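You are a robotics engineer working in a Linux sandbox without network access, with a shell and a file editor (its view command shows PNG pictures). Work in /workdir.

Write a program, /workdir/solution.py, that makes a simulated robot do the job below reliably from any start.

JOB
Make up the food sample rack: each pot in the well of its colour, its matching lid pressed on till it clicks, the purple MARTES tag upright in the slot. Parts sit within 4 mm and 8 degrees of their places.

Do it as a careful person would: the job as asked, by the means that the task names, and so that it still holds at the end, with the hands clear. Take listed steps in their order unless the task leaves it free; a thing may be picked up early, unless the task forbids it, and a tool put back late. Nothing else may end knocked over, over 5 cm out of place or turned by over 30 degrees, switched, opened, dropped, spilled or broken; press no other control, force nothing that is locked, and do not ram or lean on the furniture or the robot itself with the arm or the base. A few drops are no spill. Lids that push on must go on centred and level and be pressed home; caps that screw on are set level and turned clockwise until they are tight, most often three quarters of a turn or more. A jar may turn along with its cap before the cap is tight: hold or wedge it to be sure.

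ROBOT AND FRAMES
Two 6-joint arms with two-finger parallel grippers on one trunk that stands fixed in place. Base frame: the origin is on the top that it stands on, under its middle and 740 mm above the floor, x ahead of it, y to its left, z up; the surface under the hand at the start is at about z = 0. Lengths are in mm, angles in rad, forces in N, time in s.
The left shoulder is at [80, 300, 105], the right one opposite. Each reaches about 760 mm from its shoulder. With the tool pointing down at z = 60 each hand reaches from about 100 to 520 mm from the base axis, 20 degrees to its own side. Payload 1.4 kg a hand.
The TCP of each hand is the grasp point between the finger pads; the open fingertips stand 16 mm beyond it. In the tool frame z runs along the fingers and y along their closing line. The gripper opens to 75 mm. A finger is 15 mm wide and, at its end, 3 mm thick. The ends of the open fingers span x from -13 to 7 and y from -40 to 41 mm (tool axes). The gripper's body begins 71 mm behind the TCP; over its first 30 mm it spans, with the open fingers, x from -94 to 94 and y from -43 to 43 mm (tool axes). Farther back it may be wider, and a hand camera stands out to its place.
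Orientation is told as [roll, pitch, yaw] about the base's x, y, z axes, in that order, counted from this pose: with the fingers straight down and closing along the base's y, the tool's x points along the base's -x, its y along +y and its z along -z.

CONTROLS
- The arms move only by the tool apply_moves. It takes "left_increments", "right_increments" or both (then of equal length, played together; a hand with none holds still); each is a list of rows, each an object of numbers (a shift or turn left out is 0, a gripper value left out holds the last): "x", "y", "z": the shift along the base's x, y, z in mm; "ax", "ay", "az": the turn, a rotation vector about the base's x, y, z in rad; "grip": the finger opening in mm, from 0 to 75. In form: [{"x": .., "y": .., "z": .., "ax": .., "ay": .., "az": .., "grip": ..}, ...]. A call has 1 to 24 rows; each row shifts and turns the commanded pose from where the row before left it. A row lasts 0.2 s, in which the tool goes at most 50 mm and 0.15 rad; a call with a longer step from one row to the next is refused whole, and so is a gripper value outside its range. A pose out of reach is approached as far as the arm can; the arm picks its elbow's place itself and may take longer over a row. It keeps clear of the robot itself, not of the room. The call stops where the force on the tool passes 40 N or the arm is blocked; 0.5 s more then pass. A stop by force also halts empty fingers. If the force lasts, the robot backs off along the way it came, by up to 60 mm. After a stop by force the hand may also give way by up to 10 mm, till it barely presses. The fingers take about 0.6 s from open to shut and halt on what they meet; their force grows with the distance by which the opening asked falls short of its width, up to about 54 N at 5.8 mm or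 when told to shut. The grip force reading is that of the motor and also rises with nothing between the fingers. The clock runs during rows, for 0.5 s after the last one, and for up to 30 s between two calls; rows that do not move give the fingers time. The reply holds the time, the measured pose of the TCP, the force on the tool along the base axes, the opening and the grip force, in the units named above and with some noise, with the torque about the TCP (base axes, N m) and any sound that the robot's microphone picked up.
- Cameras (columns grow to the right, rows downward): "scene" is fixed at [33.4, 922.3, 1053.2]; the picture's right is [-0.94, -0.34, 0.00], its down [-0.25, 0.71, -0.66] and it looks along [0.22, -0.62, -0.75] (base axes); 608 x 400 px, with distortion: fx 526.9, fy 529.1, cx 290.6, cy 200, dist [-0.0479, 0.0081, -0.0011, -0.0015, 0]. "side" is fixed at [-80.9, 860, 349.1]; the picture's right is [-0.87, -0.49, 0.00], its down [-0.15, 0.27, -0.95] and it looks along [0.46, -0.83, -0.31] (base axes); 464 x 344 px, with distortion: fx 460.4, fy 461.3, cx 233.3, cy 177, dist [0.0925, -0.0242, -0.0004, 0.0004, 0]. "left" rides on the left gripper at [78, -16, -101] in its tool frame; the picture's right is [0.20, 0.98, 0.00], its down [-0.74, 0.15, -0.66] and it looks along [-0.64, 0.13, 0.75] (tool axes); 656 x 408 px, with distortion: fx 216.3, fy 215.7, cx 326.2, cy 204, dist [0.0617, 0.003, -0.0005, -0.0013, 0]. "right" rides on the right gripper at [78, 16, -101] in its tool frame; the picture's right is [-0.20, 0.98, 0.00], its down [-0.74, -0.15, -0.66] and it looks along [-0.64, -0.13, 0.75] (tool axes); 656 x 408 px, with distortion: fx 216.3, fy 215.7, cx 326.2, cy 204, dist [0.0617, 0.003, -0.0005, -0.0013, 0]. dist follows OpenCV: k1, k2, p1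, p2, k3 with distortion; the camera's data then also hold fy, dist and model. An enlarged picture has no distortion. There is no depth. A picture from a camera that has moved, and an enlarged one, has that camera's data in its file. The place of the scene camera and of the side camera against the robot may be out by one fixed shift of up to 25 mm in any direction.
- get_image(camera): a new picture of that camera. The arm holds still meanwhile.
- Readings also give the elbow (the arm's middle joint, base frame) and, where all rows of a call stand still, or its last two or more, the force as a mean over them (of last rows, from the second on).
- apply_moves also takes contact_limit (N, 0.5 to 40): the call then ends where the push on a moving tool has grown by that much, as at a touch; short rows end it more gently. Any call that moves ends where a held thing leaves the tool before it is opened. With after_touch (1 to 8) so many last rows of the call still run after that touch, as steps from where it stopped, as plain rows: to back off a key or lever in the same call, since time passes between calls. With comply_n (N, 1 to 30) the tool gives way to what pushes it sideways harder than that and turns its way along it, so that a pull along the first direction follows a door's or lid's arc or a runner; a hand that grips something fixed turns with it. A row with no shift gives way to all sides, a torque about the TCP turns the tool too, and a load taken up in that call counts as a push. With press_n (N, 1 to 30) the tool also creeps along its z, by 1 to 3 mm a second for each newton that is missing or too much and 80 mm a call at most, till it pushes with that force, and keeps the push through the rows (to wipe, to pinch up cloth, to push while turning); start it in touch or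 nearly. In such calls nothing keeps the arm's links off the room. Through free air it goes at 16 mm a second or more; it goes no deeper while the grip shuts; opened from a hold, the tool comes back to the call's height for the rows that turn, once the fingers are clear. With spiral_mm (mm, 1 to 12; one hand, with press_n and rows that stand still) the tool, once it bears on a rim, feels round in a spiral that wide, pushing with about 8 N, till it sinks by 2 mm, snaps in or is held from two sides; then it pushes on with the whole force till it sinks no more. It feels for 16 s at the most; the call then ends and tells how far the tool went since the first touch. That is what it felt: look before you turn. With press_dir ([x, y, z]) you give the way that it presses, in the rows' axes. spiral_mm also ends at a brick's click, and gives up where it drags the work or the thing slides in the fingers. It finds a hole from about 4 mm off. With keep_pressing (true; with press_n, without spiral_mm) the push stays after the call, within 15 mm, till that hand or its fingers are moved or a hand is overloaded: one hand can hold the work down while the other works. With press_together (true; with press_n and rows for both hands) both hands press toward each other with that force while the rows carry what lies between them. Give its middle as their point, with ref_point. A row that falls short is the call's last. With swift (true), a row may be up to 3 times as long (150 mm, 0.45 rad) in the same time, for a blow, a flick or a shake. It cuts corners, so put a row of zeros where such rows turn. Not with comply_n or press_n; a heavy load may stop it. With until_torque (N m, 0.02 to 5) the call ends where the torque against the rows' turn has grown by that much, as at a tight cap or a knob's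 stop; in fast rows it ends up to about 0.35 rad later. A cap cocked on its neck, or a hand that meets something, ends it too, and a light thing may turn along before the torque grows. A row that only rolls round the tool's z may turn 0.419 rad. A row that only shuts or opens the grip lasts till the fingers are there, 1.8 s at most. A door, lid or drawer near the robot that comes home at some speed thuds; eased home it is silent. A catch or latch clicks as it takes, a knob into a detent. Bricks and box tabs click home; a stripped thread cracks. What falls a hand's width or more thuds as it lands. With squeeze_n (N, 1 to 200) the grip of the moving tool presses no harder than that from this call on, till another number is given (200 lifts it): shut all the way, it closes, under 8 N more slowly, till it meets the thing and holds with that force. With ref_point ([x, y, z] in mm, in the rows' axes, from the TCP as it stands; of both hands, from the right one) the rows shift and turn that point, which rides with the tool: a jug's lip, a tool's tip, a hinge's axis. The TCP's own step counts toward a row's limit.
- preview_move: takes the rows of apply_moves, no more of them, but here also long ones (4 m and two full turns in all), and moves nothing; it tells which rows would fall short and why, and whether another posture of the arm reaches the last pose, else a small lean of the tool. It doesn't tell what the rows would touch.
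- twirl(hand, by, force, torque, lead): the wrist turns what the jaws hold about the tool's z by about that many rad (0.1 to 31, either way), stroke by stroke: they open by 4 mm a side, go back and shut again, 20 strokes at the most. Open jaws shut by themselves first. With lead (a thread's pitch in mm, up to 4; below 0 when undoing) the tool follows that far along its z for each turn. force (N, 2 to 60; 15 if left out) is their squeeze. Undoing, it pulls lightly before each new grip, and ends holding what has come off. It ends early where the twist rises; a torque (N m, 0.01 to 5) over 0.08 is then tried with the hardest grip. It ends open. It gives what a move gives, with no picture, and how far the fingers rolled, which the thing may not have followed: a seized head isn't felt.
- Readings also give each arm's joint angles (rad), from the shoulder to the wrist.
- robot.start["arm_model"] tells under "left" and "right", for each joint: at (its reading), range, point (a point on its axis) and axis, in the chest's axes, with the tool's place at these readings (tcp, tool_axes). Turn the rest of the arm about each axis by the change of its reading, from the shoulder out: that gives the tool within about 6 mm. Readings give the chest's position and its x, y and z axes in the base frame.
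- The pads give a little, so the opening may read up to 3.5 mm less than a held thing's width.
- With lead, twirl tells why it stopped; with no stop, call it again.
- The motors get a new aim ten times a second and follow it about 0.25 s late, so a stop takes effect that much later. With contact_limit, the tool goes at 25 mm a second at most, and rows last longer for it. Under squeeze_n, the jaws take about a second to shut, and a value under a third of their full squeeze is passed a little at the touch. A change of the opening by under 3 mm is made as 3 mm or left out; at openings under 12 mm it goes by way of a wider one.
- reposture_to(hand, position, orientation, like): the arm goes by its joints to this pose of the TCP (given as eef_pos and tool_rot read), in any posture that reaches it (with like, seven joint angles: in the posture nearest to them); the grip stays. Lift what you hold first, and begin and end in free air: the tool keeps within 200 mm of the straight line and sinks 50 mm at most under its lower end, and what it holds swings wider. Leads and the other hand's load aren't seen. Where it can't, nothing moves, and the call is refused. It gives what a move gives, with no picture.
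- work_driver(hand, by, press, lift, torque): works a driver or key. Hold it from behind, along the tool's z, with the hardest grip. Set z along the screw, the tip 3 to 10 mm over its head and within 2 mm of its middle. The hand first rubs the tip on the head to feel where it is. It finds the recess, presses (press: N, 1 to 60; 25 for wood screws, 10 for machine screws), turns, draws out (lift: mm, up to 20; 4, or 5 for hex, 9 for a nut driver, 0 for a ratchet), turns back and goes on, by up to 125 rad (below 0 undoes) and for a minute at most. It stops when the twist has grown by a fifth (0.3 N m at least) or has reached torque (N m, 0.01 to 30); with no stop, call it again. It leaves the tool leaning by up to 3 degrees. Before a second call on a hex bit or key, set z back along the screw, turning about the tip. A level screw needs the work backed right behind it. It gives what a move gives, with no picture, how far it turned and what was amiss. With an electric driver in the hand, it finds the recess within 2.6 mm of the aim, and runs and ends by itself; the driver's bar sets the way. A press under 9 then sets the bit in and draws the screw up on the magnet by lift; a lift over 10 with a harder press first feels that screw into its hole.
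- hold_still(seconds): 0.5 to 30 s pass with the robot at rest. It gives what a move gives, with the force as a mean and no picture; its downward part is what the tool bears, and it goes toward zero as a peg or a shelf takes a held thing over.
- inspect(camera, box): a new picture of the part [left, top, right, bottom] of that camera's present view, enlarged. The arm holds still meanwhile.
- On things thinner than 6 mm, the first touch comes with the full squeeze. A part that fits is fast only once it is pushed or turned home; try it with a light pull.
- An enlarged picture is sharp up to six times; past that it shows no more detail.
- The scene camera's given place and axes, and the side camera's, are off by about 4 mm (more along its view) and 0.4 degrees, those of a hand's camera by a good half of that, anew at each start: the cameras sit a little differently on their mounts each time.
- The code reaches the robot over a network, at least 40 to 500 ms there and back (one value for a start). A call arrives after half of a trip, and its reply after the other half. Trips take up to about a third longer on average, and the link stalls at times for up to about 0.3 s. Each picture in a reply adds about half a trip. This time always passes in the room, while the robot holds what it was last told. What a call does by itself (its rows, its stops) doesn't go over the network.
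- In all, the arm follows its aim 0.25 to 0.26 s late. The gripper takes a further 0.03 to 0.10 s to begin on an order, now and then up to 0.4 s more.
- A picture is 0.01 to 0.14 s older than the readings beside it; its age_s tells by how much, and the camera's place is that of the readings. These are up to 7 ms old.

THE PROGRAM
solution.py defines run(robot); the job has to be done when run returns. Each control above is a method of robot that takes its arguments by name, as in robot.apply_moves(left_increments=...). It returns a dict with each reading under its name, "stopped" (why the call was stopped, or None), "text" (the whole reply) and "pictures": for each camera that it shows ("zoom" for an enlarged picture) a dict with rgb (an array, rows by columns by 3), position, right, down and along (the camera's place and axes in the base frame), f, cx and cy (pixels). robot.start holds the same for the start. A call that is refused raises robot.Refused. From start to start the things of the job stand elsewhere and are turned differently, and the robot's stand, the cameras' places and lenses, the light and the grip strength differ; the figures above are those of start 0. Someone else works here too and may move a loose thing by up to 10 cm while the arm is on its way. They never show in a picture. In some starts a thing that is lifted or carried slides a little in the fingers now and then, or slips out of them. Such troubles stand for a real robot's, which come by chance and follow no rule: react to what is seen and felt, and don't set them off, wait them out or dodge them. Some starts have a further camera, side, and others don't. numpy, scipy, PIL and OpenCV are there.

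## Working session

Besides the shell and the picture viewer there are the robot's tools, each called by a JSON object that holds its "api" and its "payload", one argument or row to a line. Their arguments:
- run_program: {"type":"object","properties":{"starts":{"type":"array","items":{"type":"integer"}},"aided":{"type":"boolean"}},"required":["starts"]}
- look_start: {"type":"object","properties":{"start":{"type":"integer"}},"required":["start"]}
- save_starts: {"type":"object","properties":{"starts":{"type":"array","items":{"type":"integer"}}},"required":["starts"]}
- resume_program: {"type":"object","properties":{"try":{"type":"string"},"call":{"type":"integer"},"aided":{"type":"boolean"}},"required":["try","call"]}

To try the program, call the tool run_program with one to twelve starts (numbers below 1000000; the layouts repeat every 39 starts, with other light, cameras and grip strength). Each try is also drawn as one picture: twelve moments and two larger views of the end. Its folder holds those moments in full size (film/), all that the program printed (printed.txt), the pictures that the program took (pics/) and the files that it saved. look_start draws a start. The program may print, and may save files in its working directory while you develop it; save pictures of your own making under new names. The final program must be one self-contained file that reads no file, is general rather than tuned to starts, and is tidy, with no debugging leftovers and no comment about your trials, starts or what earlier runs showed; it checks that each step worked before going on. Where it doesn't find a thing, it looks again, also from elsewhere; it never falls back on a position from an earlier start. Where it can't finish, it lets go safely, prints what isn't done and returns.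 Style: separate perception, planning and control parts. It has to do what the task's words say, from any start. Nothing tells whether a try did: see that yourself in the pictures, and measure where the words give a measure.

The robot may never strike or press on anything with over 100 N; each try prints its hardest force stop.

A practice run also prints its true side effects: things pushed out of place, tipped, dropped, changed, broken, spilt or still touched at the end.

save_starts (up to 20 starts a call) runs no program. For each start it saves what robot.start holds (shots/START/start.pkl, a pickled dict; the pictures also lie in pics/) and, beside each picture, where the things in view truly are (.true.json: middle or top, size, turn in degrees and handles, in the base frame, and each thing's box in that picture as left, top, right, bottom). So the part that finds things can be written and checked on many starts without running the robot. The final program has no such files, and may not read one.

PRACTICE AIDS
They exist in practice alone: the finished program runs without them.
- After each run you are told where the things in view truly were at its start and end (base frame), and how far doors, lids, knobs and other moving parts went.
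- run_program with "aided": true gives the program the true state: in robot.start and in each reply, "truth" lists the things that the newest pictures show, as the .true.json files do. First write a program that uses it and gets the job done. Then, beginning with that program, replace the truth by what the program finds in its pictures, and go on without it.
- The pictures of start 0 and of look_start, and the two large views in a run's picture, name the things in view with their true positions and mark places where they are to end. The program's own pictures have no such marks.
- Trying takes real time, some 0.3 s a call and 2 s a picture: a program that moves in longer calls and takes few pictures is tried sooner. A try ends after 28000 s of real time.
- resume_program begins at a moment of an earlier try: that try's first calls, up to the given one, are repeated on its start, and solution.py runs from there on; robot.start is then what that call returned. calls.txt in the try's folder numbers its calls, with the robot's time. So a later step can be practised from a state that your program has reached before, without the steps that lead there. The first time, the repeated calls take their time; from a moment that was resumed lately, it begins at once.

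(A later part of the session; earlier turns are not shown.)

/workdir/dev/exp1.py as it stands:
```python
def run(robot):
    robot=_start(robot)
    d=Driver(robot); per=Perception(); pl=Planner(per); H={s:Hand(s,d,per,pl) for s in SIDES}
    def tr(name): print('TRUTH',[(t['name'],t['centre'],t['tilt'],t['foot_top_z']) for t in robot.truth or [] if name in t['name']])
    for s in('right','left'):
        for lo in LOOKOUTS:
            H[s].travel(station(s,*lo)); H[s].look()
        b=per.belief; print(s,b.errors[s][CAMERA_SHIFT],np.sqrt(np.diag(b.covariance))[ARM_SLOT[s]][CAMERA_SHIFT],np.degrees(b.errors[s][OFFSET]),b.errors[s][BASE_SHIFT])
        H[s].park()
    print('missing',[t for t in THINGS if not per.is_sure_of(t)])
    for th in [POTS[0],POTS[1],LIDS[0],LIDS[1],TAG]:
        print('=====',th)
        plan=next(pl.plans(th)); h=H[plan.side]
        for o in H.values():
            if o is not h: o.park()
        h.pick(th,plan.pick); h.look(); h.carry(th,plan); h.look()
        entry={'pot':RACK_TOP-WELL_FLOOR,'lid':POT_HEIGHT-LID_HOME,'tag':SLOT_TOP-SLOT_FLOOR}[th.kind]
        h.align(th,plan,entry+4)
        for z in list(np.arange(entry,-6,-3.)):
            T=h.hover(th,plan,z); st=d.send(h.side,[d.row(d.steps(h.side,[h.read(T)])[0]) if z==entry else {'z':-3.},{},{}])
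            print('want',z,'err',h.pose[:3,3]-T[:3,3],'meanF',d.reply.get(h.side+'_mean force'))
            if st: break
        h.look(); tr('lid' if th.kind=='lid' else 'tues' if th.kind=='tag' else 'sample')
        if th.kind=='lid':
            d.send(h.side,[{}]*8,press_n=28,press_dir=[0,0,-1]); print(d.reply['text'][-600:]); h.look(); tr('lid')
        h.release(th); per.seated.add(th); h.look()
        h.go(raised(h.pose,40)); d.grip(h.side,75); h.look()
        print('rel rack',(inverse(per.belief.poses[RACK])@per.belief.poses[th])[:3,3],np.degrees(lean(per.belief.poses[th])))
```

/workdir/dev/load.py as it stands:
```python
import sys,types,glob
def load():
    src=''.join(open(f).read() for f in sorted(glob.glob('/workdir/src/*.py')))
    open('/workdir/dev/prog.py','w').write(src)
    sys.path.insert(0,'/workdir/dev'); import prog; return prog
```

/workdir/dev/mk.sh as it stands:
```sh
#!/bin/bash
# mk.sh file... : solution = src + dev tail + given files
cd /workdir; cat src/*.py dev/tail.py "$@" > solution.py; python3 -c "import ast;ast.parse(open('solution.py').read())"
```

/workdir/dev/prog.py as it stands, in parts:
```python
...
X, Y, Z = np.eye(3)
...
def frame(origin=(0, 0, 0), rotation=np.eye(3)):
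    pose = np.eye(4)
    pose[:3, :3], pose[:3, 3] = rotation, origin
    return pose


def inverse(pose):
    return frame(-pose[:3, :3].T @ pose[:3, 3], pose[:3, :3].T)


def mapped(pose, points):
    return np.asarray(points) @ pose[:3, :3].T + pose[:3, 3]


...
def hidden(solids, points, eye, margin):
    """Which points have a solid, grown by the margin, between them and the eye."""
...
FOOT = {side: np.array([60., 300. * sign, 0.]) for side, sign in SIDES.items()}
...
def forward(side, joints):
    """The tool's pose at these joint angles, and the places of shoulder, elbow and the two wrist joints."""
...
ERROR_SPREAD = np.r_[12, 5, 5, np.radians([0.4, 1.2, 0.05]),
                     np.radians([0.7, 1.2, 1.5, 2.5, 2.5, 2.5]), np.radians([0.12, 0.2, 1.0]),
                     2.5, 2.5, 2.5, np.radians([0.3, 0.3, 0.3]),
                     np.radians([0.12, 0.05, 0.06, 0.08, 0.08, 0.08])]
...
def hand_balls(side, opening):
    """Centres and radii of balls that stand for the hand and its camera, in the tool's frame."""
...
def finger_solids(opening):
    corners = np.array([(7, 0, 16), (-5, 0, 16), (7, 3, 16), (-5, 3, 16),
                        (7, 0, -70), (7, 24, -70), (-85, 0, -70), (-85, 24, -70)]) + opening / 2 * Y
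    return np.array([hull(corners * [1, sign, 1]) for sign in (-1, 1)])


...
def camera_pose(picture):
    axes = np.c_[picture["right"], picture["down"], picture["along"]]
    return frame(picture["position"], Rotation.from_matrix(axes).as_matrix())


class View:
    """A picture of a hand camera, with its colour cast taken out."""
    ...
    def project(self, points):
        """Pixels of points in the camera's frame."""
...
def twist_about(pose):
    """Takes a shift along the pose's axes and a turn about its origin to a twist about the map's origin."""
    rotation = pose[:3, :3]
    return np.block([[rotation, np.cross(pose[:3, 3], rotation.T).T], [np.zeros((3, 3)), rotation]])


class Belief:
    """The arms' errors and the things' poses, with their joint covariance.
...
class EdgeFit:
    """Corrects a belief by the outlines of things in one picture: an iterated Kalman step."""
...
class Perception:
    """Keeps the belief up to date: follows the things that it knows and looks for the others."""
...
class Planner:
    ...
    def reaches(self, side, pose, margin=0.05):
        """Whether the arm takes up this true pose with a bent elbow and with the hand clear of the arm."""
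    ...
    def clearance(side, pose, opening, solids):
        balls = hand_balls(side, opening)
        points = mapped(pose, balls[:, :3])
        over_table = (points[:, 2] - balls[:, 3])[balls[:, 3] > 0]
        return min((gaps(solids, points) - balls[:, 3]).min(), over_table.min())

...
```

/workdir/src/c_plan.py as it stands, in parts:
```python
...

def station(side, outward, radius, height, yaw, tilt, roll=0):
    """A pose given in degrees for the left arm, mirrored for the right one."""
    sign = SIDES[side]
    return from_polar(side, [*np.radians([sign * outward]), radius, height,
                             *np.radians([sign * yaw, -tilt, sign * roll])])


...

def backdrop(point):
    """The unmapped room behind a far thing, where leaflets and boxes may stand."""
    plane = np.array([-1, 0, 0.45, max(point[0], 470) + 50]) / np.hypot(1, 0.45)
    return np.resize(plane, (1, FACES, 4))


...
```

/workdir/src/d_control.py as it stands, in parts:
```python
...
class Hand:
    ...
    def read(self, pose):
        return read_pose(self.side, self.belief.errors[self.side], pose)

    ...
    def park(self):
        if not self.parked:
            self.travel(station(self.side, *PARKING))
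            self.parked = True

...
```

```bash
cd /workdir; cat > dev/opt_look.py <<'E'
import sys,pickle; sys.path.insert(0,'/workdir/dev')
from load import load; P=load(); import numpy as np
from scipy.spatial.transform import Rotation
np.set_printoptions(precision=2,suppress=True,linewidth=200)
s=pickle.load(open('shots/0/start.pkl','rb')); h='left'
T=P.frame(s[h+'_eef_pos'],Rotation.from_euler('xyz',s[h+'_tool_rot']).as_matrix()@P.TOOL_DOWN); M=P.inverse(T)@P.camera_pose(s['pictures'][h])
v=P.View(h,s['pictures'][h],M,75); b=P.Belief(); pl=P.Planner(P.Perception()); rng=np.random.default_rng(0)
G=np.array([(x,y,15) for x in range(20,641,30) for y in range(-615,616,30)],float)
rl,rr=[np.linalg.norm(G-f,axis=1) for f in P.FOOT.values()]
ok=(np.minimum(rl,rr)<610)&(np.minimum(rl,rr)>100)&(np.hypot(G[:,0],G[:,1])>95); 
mir=np.array([np.argmin(np.linalg.norm(G-g*[1,-1,1],axis=1)) for g in G]); W=ok*np.where(G[:,0]<90,.3,1)*np.where(np.abs(G[:,1])>520,.5,1)
C=[]; balls=P.hand_balls(h,75); F=P.finger_solids(75)
while len(C)<2500:
    q=np.radians(5*np.round(np.array([rng.uniform(-60,75),rng.uniform(-30,35),rng.uniform(55,130),rng.uniform(35,80),rng.uniform(60,120),rng.uniform(-105,105)])/5))
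    T,_=P.forward(h,q); pts=P.mapped(T,balls[:,:3])
    if (pts[:,2]-balls[:,3]).min()<115 or (pts[:,0]+balls[:,3]).max()>450 or (pts[:,1]-balls[:,3]).min()<-60 or (pts[:,1]+balls[:,3]).max()>620 or T[2,2]>-.72: continue
    if not pl.reaches(h,T,.12) or pl.clearance(h,T,75,P.POLE)<70 or np.hypot(*(T[:2,3]-P.FOOT[h][:2]))<200: continue
    cam=T@M; eye=cam[:3,3]; X=P.mapped(P.inverse(cam),G); d=np.linalg.norm(X,axis=1); u=v.project(X); rpx=30*216/np.maximum(X[:,2],1)
    dep=np.degrees(np.arcsin((eye[2]-15)/d))
    vis=(X[:,2]>0)&(u>rpx[:,None]*.6+4).all(1)&(u<v.size-rpx[:,None]*.6-4).all(1)&(d<520)&(dep>22)&(dep<80)&~P.hidden(F@P.inverse(T),G,eye,5)
    v.read=T; fit=P.EdgeFit(v,b); J=fit.camera_motion[:,:27]; J=np.linalg.inv(P.twist_about(cam))@J
    R=J[:,21:]@np.diag(P.ERROR_SPREAD[21:]**2)@J[:,21:].T+np.diag([.4]*3+[.002]*3)**2
    frac=vis[(G[:,0]>190)&(G[:,0]<400)&(np.abs(G[:,1])<130)].mean()
    C.append((q,vis,J[:,:21].T@np.linalg.inv(R)@J[:,:21]*max(frac**2,.01),frac))
P0=np.diag(1/P.ERROR_SPREAD[:21]**2)
def score(S,show=False):
    n=sum(C[i][1].astype(int) for i in S); n=n+n[mir]
    cov=np.linalg.inv(P0+sum(C[i][2] for i in S)); sd=np.sqrt(np.diag(cov))[15:18]
    miss=(W*np.select([n==0,n==1,n==2],[4,1,.3],0)).sum()/W.sum()
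    if show:
        print('miss',miss,'sd',sd)
        for r in np.where(ok,n,-1).reshape(21,-1)[::-1]: print(''.join(' ' if k<0 else str(min(k,9)) for k in r))
    return 12*miss+np.sqrt(sd@(sd*[1,.5,1]))
best=None
for rep in range(3):
    S=list(rng.choice(len(C),8))
    for it in range(3):
        for k in range(len(S)): S[k]=min(range(len(C)),key=lambda i:score(S[:k]+[i]+S[k+1:]))
    if best is None or score(S)<score(best): best=list(S)
score(best,True)
for i in best: print(tuple(int(round(a)) for a in np.degrees(C[i][0])),round(C[i][3],2),np.round(P.forward(h,C[i][0])[0][:3,3]))
E
python3 dev/opt_look.py
```

```text
miss 0.030951675066706194 sd [0.46 0.77 0.82]
   3333323332134333    3334312333233333   
 2333333233323443333333333443233323333332 
122333333334335443333333344533433333333221
322333333343334653344443356433343333333223
234433333343335554444444455533343333334432
234444434333333456444444654333333434444432
333444435443333456645546654333344534444333
333444444443433566645546665334344444444333
433344345333354567765567765453333543443334
444444356333445577777777775544333653444444
333444555224444678777777876444422555444333
333344564333344567777777765443333465443333
333334456344333455567765554333443654433333
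333233454454333346566665643333454454332333
222333354444333335556655533333444453333222
221333344544433324545545423334445443333122
123333333    3333334444333333    333333321
12333333      32333344333323      33333321
13333332      22323    32322      23333331
12333321      2234      4322      12333321
11233211      1223      3221      11233211
(5, 5, 90, 80, 115, 75) 0.0 [364. 305. 164.]
(-10, -5, 100, 70, 115, 90) 0.0 [359. 384. 171.]
(50, 15, 80, 75, 100, 60) 0.7 [284.  20. 154.]
(-40, -25, 115, 70, 90, 35) 0.0 [231. 410. 166.]
(20, -25, 115, 65, 65, -60) 0.93 [269. 186. 177.]
(30, -20, 120, 65, 115, -85) 0.84 [315. 280. 169.]
(45, -5, 105, 80, 65, 50) 0.59 [145.  73. 174.]
(-40, -10, 90, 70, 60, 100) 0.11 [375. 407. 300.]
```

```bash
cd /workdir; python3 - <<'E'
import re
s=open('src/c_plan.py').read()
a=s.index("def station("); b=s.index("def backdrop")
s=s[:a]+'''# Joint angles in degrees, the same for both arms. The lookouts cover the table, and differ enough
# to tell the arm's errors apart.
PARKING = (-60, -15, 105, 67, 90, 0)
LOOKOUTS = [(20, -25, 115, 65, 65, -60), (30, -20, 120, 65, 115, -85), (50, 15, 80, 75, 100, 60),
            (45, -5, 105, 80, 65, 50), (5, 5, 90, 80, 115, 75), (-10, -5, 100, 70, 115, 90),
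            (-40, -10, 90, 70, 60, 100), (-40, -25, 115, 70, 90, 35)]


def station(side, degrees):
    return forward(side, np.radians(degrees))[0]


'''+s[b:]
open('src/c_plan.py','w').write(s)
s=open('src/d_control.py').read().replace("station(self.side, *PARKING)","station(self.side, PARKING)"); open('src/d_control.py','w').write(s)
s=open('dev/exp1.py').read().replace("station(s,*lo)","station(s,lo)"); open('dev/exp1.py','w').write(s)
E
dev/mk.sh dev/exp1.py
```

```text
(no output)
```

{"api": "run_program", "payload": {
  "starts": [0],
  "aided": true
}}

```text
start 0: the program ran to its end; ended at 254 s after 224 calls; force stops 1, the hardest at 40 N; side effects: none; picture: runs/010_start0/film.png
truly, at the start (base frame, mm): sample rack middle [294.0, 60.0, 22.0], turned 16.0 degrees; lentil sample middle [220.0, 469.0, 29.0], turned -5.0 degrees; fish sample middle [301.0, 245.0, 29.0], turned -63.0 degrees; meat sample middle [405.0, 291.0, 29.0], turned 163.0 degrees; spinach sample middle [495.0, 335.0, 29.0], turned -18.0 degrees; custard sample middle [181.0, 258.0, 29.0], turned 94.0 degrees; tuesday tag middle [519.0, -50.0, 32.0], turned -84.0 degrees; sample lid middle [303.0, -136.0, 7.0], turned 17.0 degrees; sample lid middle [447.0, -151.0, 7.0], turned 150.0 degrees; sample lid middle [358.0, -226.0, 7.0], turned 96.0 degrees; sample lid middle [517.0, -276.0, 7.0], turned -42.0 degrees; sample lid middle [188.0, -195.0, 7.0], turned 145.0 degrees; monday tag middle [502.0, 119.0, 32.0], turned -84.0 degrees; thursday tag middle [511.0, 35.0, 32.0], turned -84.0 degrees; tag holder middle [511.0, 35.0, 12.0], turned -84.0 degrees; pot box middle [730.0, -480.0, 65.0], turned -98.0 degrees
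truly, at the end (base frame, mm): sample rack middle [294.0, 60.0, 22.0], turned 16.0 degrees; lentil sample middle [206.0, 77.0, 37.0], turned -104.0 degrees; fish sample middle [284.0, 98.0, 37.0], turned -91.0 degrees; meat sample middle [405.0, 291.0, 29.0], turned 163.0 degrees; spinach sample middle [495.0, 335.0, 29.0], turned -18.0 degrees; custard sample middle [181.0, 258.0, 29.0], turned 94.0 degrees; tuesday tag middle [382.0, 44.0, 52.0], turned 16.0 degrees; sample lid middle [206.0, 77.0, 62.0], turned 53.0 degrees; sample lid middle [283.0, 98.0, 63.0], turned -158.0 degrees; sample lid middle [358.0, -226.0, 7.0], turned 96.0 degrees; sample lid middle [517.0, -276.0, 7.0], turned -42.0 degrees; sample lid middle [188.0, -195.0, 7.0], turned 145.0 degrees; thursday tag middle [510.0, 35.0, 32.0], turned -84.0 degrees; tag holder middle [510.0, 35.0, 12.0], turned -84.0 degrees; monday tag middle [502.0, 119.0, 32.0], turned -84.0 degrees; leaflet middle [699.0, 26.0, 133.0], turned -97.0 degrees
```

```bash
cd /workdir; cut -c1-210 runs/010_start0/log.txt | awk 'NR<=112'
```

```text
  #1 t3 r n14 d[-127.7  111.2   53.2]   -> [ 270.2 -185.8  176.5] F[1.7 0.4 0.5] w75.1 g0.0  {"right joints allow a turn about the tool's z of": [3.491, -0.873]}
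 v0 r rwh:77 pbl:89 lor:95 lbl:100 tpu:97 tpi:78 tte:94  play [0 0 0 0 0 0]
  #3 t6 r n9 d[ 41.4 -98.9  -8.5]   -> [ 310.5 -284.8  169.1] F[-0.6 -0.1 -1.1] w75.1 g0.0  {"right joints allow a turn about the tool's z of": [3.84, -0.524]}
 v1 r rwh:10! pbl:0! lor:96 lbl:100 lre:100 lgr:100  play [ 0 -1 -1 -1 -2  1]
  #5 t10 r n22 d[-30.  256.2 -20. ]   -> [ 327.2 -195.2  162.8] F[-1.4 -1.6 -1.1] w75.1 g0.1  {'right hand out of reach, approached as far as the arm can': 'row 9 (row 9: joint 4 at its end (1 is at the shoulde
 v2 r rwh:98 pbl:96 lor:88 lbl:100 tpu:91 tpi:97 tte:50! lre:100 lgr:100 pye:94 lye:88  play [-9  0  0 -1  1  3]
  #7 t11 r n15 d[-193.2  116.1   11. ]   -> [ 326.  -193.8  162. ] F[ 0.1 -0.9 -0.5] w75.1 g0.0  {'right hand out of reach, approached as far as the arm can': 'row 1 (row 1: joint 4 at its end (1 is at the shou
 v3 r rwh:98 pbl:94 lor:88 lbl:98 tpu:88 tpi:97 tte:41! lre:100 lgr:98 pye:96 lye:68  play [-9  1 -1 -3  1  3]
  #9 t16 r n18 d[  26.  -106.5    0.2]   -> [ 351.  -298.1  161.4] F[-1.1  0.4 -0.9] w75.1 g0.1  {"right joints allow a turn about the tool's z of": [0.698, -3.491]}
 v4 r lgr:97  play [ 7  0  0  0 -2 -1]
  #11 t18 r n7 d[ -2.2 -78.1   5.7]   -> [ 349.8 -376.1  167.2] F[ 1.  -0.1  1.7] w75.1 g0.0  {"right joints allow a turn about the tool's z of": [0.349, -3.84]}
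 v5 r   play [0 0 0 0 0 0]
  #13 t21 r n9 d[ 21.  -18.2 124.8]   -> [ 370.2 -394.2  291.9] F[ 1.4 -3.6  3.5] w75.1 g0.0  {"right joints allow a turn about the tool's z of": [0.175, -4.014]}
 v6 r lor:98 lbl:96 lre:94 lgr:98 lye:92  play [1 1 2 5 0 1]
  #15 t24 r n10 d[-147.6   -4.  -129.6]   -> [ 221.5 -400.4  164.3] F[-0.8  1.1  2.4] w75.1 g0.1  {"right joints allow a turn about the tool's z of": [1.396, -2.967]}
 v7 r   play [0 0 0 0 0 0]
right [ 1.8 -1.   0.3] [0.6 0.8 0.6] [-0.8  0.8  0.  -3.  -0.8  0.5] [-0.8 -4.2  1.7]
  #17 t26 r n7 d[ -40.4 -100.9   14.2]   -> [ 180.3 -498.4  174. ] F[-0.2  0.9  0.2] w75.1 g0.2  {"right joints allow a turn about the tool's z of": [2.269, -2.269]}
  #18 t29 l n13 d[-128.3 -110.6   60.8]   -> [270.8 185.8 179.5] F[ 0.6 -0.4  0.9] w75.1 g0.0  {"left joints allow a turn about the tool's z of": [0.873, -3.491]}
 v8 l rwh:98 lor:98 lbl:100 tpu:91 tpi:94 tte:88 lre:100 lye:100  play [0 0 0 0 0 0]
  #20 t32 l n9 d[36.3 98.1 -9.1]   -> [304.7 283.8 168.4] F[0.1 0.  0.5] w75.1 g0.0  {"left joints allow a turn about the tool's z of": [0.524, -3.84]}
 v9 l rwh:58 pbl:64 lor:0! tte:87 pye:89 lye:0! pre:77 pgr:87  play [-3  1  0  0 -1  1]
  #22 t38 l n22 d[ -28.4 -260.4  -13.5]   -> [276.8  24.1 154.1] F[-0.1 -0.5  0.8] w75.1 g0.1  {"left joints allow a turn about the tool's z of": [3.316, -0.873]}
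 v10 l rwh:99 pbl:83 lor:100 lbl:100 tpu:75 tpi:100 tte:88 lre:100 lgr:100 pye:89 pre:82  play [0 0 0 1 2 1]
  #24 t40 l n6 d[-139.6   51.6   21.1]   -> [139.3  76.7 176. ] F[ 0.5 -1.7  1.4] w75.1 g0.1  {"left joints allow a turn about the tool's z of": [3.316, -1.047]}
 v11 l rwh:89 lor:97 tpi:0! tte:0! lre:100 lgr:100 pye:86 lye:96 pre:0!  play [ 3  1  3 -1  7 -1]
  #26 t44 l n12 d[218.5 232.5 -10.9]   -> [355.  307.8 164.9] F[-0.8  0.8 -0.7] w75.1 g0.0  {"left joints allow a turn about the tool's z of": [3.665, -0.698]}
 v12 l pre:78 pgr:86 por:82  play [18  1 -2 -1 -9 -3]
  #28 t46 l n6 d[-3.1 83.7  7.4]   -> [353.6 390.3 171.7] F[ 0.4  1.  -0.4] w75.1 g0.0  {"left joints allow a turn about the tool's z of": [3.84, -0.349]}
 v13 l por:84  play [ 3  0  0 -1 -3  1]
  #30 t48 l n9 d[ 14.6  22.9 126.4]   -> [367.8 412.6 297.6] F[0.9 0.1 0.5] w75.1 g0.0  {"left joints allow a turn about the tool's z of": [4.014, -0.175]}
 v14 l rwh:100 pbl:73 pye:82 pre:55 pgr:72  play [-6  1  1  2  2 -1]
  #32 t51 l n11 d[-146.8    3.9 -130.1]   -> [220.9 417.8 168.3] F[0.6 2.3 1.5] w75.1 g0.1  {"left joints allow a turn about the tool's z of": [2.967, -1.571]}
 v15 l por:82  play [-5  0 -1  1  4 -1]
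left [ 1.8 -0.1 -2.4] [0.2 0.7 0.5] [-0.2  0.6  0.3 -0.2 -1.4 -1.7] [14.1 -2.7 -0.3]
  #34 t54 l n7 d[-46.2 103.5  16.7]   -> [173.7 521.2 184.8] F[ 0.   0.6 -0.4] w75.1 g0.1  {"left joints allow a turn about the tool's z of": [2.094, -2.269]}
missing [Thing(kind='tag', colour='purple')]
===== Thing(kind='pot', colour='orange')
  #35 t56 l n5 d[ 43.9 -50.1 -67.2]   -> [217.1 472.4 118.1] F[-0.7 -1.1 -0.3] w75.1 g0.1  {"left joints allow a turn about the tool's z of": [2.094, -2.094]}
 v16 l pgr:85 por:72  play [-5  0 -1 -4 -2  2]
  #37 t57 l n3 d[ -0.   -0.9 -35.6]   -> [218.1 470.8  82.9] F[-2.7 -1.3 -0.2] w75.1 g0.1  {"left joints allow a turn about the tool's z of": [2.094, -2.094]}
 v17 l por:87  play [-1  1  1 -3  1  0]
  #39 t59 l n5 d[ -1.2   1.2 -30.3]   -> [218.4 472.6  51.8] F[ 0.8 -0.3  0.6] w75.1 g0.0  {"left joints allow a turn about the tool's z of": [2.094, -2.094]}
  #40 t60 l n2 d[-1.5 -0.6  0.8]   -> [215.7 471.1  51.3] F[-1.3 -2.4 -0.9] w75.1 g0.0  {"left joints allow a turn about the tool's z of": [2.094, -2.094]}
  #41 t61 l n2 d[1.2 0.9 1.3]   -> [215.7 472.1  51.8] F[ 0.5 -0.9 -0.8] w75.1 g0.1  {"left joints allow a turn about the tool's z of": [2.094, -2.094]}
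  #42 t62 l n2 d[ 1.2 -0.1  0.8]   -> [216.8 472.4  53.1] F[-0.5  0.2 -0.3] w75.1 g0.1  {"left joints allow a turn about the tool's z of": [2.094, -2.094]}
 v18 l por:87  play [ 4  3  2 -3 -1  0]
  #44 t64 l n2 d[0 0 0] [0.0] {'squeeze_n': 25} -> [217.5 472.5  54.8] F[-1.8 -0.7  0.6] w48.3 g21.0  {"left joints allow a turn about the tool's z of": [2.094, -2.094]}
 v19 l por:92  HELD [-0.7  0.6 52.7] [-0.3 -0. ] play [0 0 0 0 0 0]
  #46 t70 l n23 d[ -11.8 -396.6   81.7]   -> [206.4  77.  133.9] F[ 0.   1.3 -1.1] w48.3 g21.3  {"left joints allow a turn about the tool's z of": [2.094, -2.094]}
 v20 l rwh:98 pbl:83 lor:95 lbl:96 tpi:100 tte:88 lre:100 lgr:0! lye:98 pre:91 tpu:6! por:87  HELD [-0.6  0.7 52.7] [ 0.  -0.4] play [-5  0  0 -9  1 -1]
  #48 t72 l n4 d[ -1.7  -2.  -47.3]   -> [205.9  74.   88.6] F[0.8 0.5 0.4] w48.3 g20.9  {"left joints allow a turn about the tool's z of": [2.269, -2.094]}
  #49 t73 l n2 d[-1.2  1.  -2. ]   -> [203.8  75.5  85.3] F[-1.8  3.5 -2.7] w48.3 g20.8  {"left joints allow a turn about the tool's z of": [2.094, -2.094]}
  #50 t74 l n2 d[ 0.9 -0.5  1.3]   -> [204.4  74.9  86. ] F[-3.2  3.8 -3.3] w48.3 g20.6  {"left joints allow a turn about the tool's z of": [2.269, -2.094]}
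  #51 t75 l n2 d[0.3 0.1 0.6]   -> [204.   74.3  86.6] F[-0.6  1.8 -1.8] w48.3 g21.1  {"left joints allow a turn about the tool's z of": [2.094, -2.094]}
  #52 t76 l n2 d[ 0.7  0.7 -0. ]   -> [205.6  74.4  86.6] F[ 0.3 -0.5 -0.4] w48.3 g20.7  {"left joints allow a turn about the tool's z of": [2.094, -2.094]}
  #53 t76 l n2 d[-0.9  0.6 -0. ]   -> [205.   74.5  86.4] F[ 0.4 -0.9 -1.5] w48.3 g20.7  {"left joints allow a turn about the tool's z of": [2.094, -2.094]}
 v21 l rwh:94 pbl:88 lor:100 lbl:0! tte:97 lre:100 lgr:0! lye:92 tpu:0! por:85  HELD [-0.6  0.9 52.8] [ 0.2 -0.4] play [-3  1  1 -5  1 -3]
  #55 t78 l n3 d[-0.3  0.3 -3.6]   -> [204.3  74.4  84.7] F[ 0.4 -0.1  0.3] w48.3 g20.9  {"left joints allow a turn about the tool's z of": [2.094, -2.094]}
want 22.0 err [-0.4 -0.4  1.9] meanF [0.02, -0.95, 0.29]
  #56 t79 l n3 d[ 0.  0. -3.]   -> [203.6  75.   82.2] F[ 0.2 -0.6 -0.6] w48.3 g20.9  {"left joints allow a turn about the tool's z of": [2.094, -2.094]}
want 19.0 err [-1.1  0.3  2.4] meanF [0.95, -0.77, -0.07]
  #57 t81 l n3 d[ 0.  0. -3.]   -> [204.1  74.6  79.4] F[ 0.  -0.1  0.6] w48.3 g21.4  {"left joints allow a turn about the tool's z of": [2.094, -2.094]}
want 16.0 err [-0.6 -0.1  2.6] meanF [0.01, -0.88, 0.48]
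  #58 t82 l n3 d[ 0.  0. -3.]   -> [204.7  74.6  76.8] F[-1.   0.9 -1.1] w48.3 g21.5  {"left joints allow a turn about the tool's z of": [2.094, -2.094]}
want 13.0 err [0.1 0.  3. ] meanF [-0.38, 0.43, -0.4]
  #59 t83 l n3 d[ 0.  0. -3.]   -> [204.3  74.5  74. ] F[ 0.1  0.5 -0.5] w48.3 g21.0  {"left joints allow a turn about the tool's z of": [2.094, -2.094]}
want 10.0 err [-0.3 -0.   3.2] meanF [0.25, -0.09, 0.07]
  #60 t84 l n3 d[ 0.  0. -3.]   -> [204.5  74.9  70.4] F[-0.2  0.5  0. ] w48.3 g21.1  {"left joints allow a turn about the tool's z of": [2.094, -2.094]}
want 7.0 err [-0.1  0.5  2.6] meanF [0.38, -0.86, -0.08]
  #61 t85 l n3 d[ 0.  0. -3.]   -> [204.6  74.7  67. ] F[ 0.   0.  -1.5] w48.3 g20.7  {"left joints allow a turn about the tool's z of": [2.094, -2.094]}
want 4.0 err [0.1 0.3 2.2] meanF [0.1, -0.42, 0.28]
  #62 t86 l n3 d[ 0.  0. -3.]   -> [204.5  75.   65.2] F[-0.1 -0.3 -0.6] w48.3 g20.7  {"left joints allow a turn about the tool's z of": [2.094, -2.094]}
want 1.0 err [0.  0.7 3.5] meanF [-0.05, -0.26, -0.13]
  #63 t88 l n3 d[ 0.  0. -3.]   -> [204.7  74.8  64.7] F[ 0.6 -0.8  2.4] w48.3 g21.1  {"left joints allow a turn about the tool's z of": [2.094, -2.094]}
want -2.0 err [0.2 0.5 6. ] meanF [0.41, -1.69, 3.48]
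  #64 t89 l n3 d[ 0.  0. -3.]   -> [204.8  74.5  64.3] F[ 1.  -1.7  5.3] w48.3 g20.7  {"left joints allow a turn about the tool's z of": [2.094, -2.094]}
want -5.0 err [0.3 0.2 8.5] meanF [1.17, -1.75, 5.65]
 v22 l rwh:94 pbl:87 lor:100 lbl:0! tpi:100 tte:100 lre:48! lgr:0! lye:100 tpu:0! por:83  HELD [-0.6  1.  52.7] [-0.2 -0.4] play [ 1 -3  2  3  6 -6]
TRUTH [('sample rack', [294.0, 60.0, 22.0], 0, [0.0, 44.0]), ('lentil sample', [205.0, 77.0, 37.0], 1, [8.0, 67.0]), ('fish sample', [301.0, 245.0, 29.0], 0, [0.0, 58.0]), ('meat sample', [405.0, 291.0, 29.0], 
  #66 t91 l n2 d[0 0 0] [61.0]  -> [204.6  74.6  64.7] F[-0.6 -1.1  0.3] w61.3 g0.0  {"left joints allow a turn about the tool's z of": [2.094, -2.094]}
 v23 l rwh:94 pbl:87 lor:100 lbl:0! tte:100 lre:48! lgr:0! lye:95 tpu:0! por:88  play [-1  1  1  0  1 -3]
  #68 t92 l n4 d[ 0.4  1.1 40.1]   -> [203.8  77.5  97.2] F[-1.1  0.  -0.9] w61.3 g0.1  {"left joints allow a turn about the tool's z of": [2.094, -2.094]}
  #69 t93 l n2 d[0 0 0] [75.0]  -> [204.3  76.8  98.8] F[ 0.5  0.1 -1.4] w75.1 g0.2  {"left joints allow a turn about the tool's z of": [2.094, -2.094]}
 v24 l rwh:96 pbl:89 lor:98 lbl:62 tte:100 lre:100 lgr:0! tpu:0! por:83  play [ 3 -2 -1  1  1  1]
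rel rack [-80.6  40.6   7.6] 0.08211966927351524
===== Thing(kind='pot', colour='blue')
  #71 t96 l n8 d[ 95.6 169.4  17.5]   -> [300.6 246.9 115.8] F[ 0.6 -0.4 -0.3] w75.1 g0.0  {"left joints allow a turn about the tool's z of": [2.094, -2.094]}
 v25 l rwh:98 pbl:77 lbl:100 pre:91 tpu:0!  play [-3  0 -2  4 -4 -1]
  #73 t98 l n3 d[ -0.8  -1.4 -34.5]   -> [299.4 246.2  83.2] F[ 0.2 -0.1  2. ] w75.1 g0.0  {"left joints allow a turn about the tool's z of": [2.094, -2.094]}
  #74 t98 l n2 d[ 0.4 -0.7 -1.9]   -> [299.9 244.4  81.2] F[ 1.1 -0.1  0.2] w75.1 g0.1  {"left joints allow a turn about the tool's z of": [2.094, -2.094]}
 v26 l rwh:99 pbl:83 lbl:100 pre:86 tpu:0!  play [-12  -1  -3   7  -5   2]
  #76 t100 l n5 d[ -0.2   0.5 -30.2]   -> [298.6 244.5  51.9] F[0.  0.1 0.1] w75.1 g0.1  {"left joints allow a turn about the tool's z of": [2.094, -2.094]}
  #77 t101 l n2 d[ 1.1  0.4 -0.9]   -> [298.9 244.6  49.8] F[ 0.   0.2 -0.3] w75.1 g0.1  {"left joints allow a turn about the tool's z of": [2.094, -2.094]}
  #78 t102 l n2 d[0.8 0.3 1.2]   -> [299.7 244.7  49.6] F[ 1.1 -0.1 -0.1] w75.1 g0.0  {"left joints allow a turn about the tool's z of": [2.094, -2.094]}
  #79 t103 l n2 d[-0.   0.2  1.4]   -> [299.2 245.   50.8] F[-1.3  0.  -0.3] w75.1 g0.0  {"left joints allow a turn about the tool's z of": [2.094, -2.094]}
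 v27 l rwh:98 pbl:77 pre:82 tpu:97  play [ 2  4 -2  1 -5  6]
  #81 t106 l n2 d[0 0 0] [0.0] {'squeeze_n': 25} -> [299.9 244.8  51.8] F[0.3 0.1 0.6] w48.3 g20.8  {"left joints allow a turn about the tool's z of": [2.094, -2.094]}
 v28 l rwh:97 tpi:92 tpu:91 pbl:58  HELD [-2.5  0.2 52.3] [-0.6  0. ] play [ 3 -2 -2  4 -5  3]
  #83 t109 l n10 d[ -18.6 -145.4   82.9]   -> [283.6  99.4 131.7] F[-0.9  1.3 -2.2] w48.3 g21.2  {"left joints allow a turn about the tool's z of": [2.094, -2.094]}
 v29 l rwh:96 lor:96 lre:92 lye:100 pre:85 pgr:83 por:78 tpu:72 pbl:57  HELD [-2.3  0.4 52.3] [-0.3 -0.2] play [ -6   0   0 -11  -6  -2]
  #85 t110 l n4 d[ -3.5  -1.2 -46.7]   -> [279.8  98.   88.1] F[ 0.3  0.7 -1.3] w48.3 g20.9  {"left joints allow a turn about the tool's z of": [2.094, -2.094]}
  #86 t111 l n2 d[ 0.3  0.2 -3.1]   -> [279.7  98.4  85. ] F[0.2 0.  0.1] w48.3 g21.2  {"left joints allow a turn about the tool's z of": [2.094, -2.094]}
 v30 l rwh:90 lor:96 lre:100 lye:100 pre:91 pgr:80 por:63 pbl:56 tpu:31!  HELD [-1.9  0.6 51.1] [ 0.3 -0.2] play [-3  2 -3 -5 -4  2]
  #88 t112 l n2 d[ 1.  -0.4 -1.3]   -> [280.3  98.   83.6] F[0.2 0.2 0.1] w48.3 g21.0  {"left joints allow a turn about the tool's z of": [2.094, -2.094]}
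 v31 l rwh:91 lor:100 lre:100 lye:100 pre:87 pgr:79 por:62 pbl:56 tpu:27!  HELD [-1.6  0.6 50.4] [ 0.3 -0.4] play [ 0 -1 -3 -1 -4  0]
  #90 t114 l n2 d[ 0.9 -0.1 -0.9]   -> [280.2  98.7  81.5] F[-0.4  0.5 -0.7] w48.3 g20.8  {"left joints allow a turn about the tool's z of": [2.094, -2.094]}
  #91 t115 l n2 d[ 1.  -0.8  1.2]   -> [280.7  98.5  82. ] F[-1.6  0.7 -1.1] w48.3 g21.4  {"left joints allow a turn about the tool's z of": [2.094, -2.094]}
  #92 t116 l n2 d[ 0.5 -0.6  0.7]   -> [281.2  98.2  82.5] F[-1.8  2.1 -1.6] w48.3 g20.9  {"left joints allow a turn about the tool's z of": [2.094, -2.094]}
 v32 l rwh:93 lor:100 lre:100 lye:96 pre:88 por:63 pbl:54! tpu:31!  HELD [-1.6  0.6 50.4] [ 0.2 -0.2] play [-1  1 -1 -7 -2  0]
  #94 t117 l n3 d[-0.2 -0.4 -3.5]   -> [281.9  96.9  80.1] F[0.8 0.5 0.5] w48.3 g21.2  {"left joints allow a turn about the tool's z of": [2.094, -2.094]}
want 22.0 err [ 0.9 -0.9  1.1] meanF [1.22, -1.09, 0.12]
```

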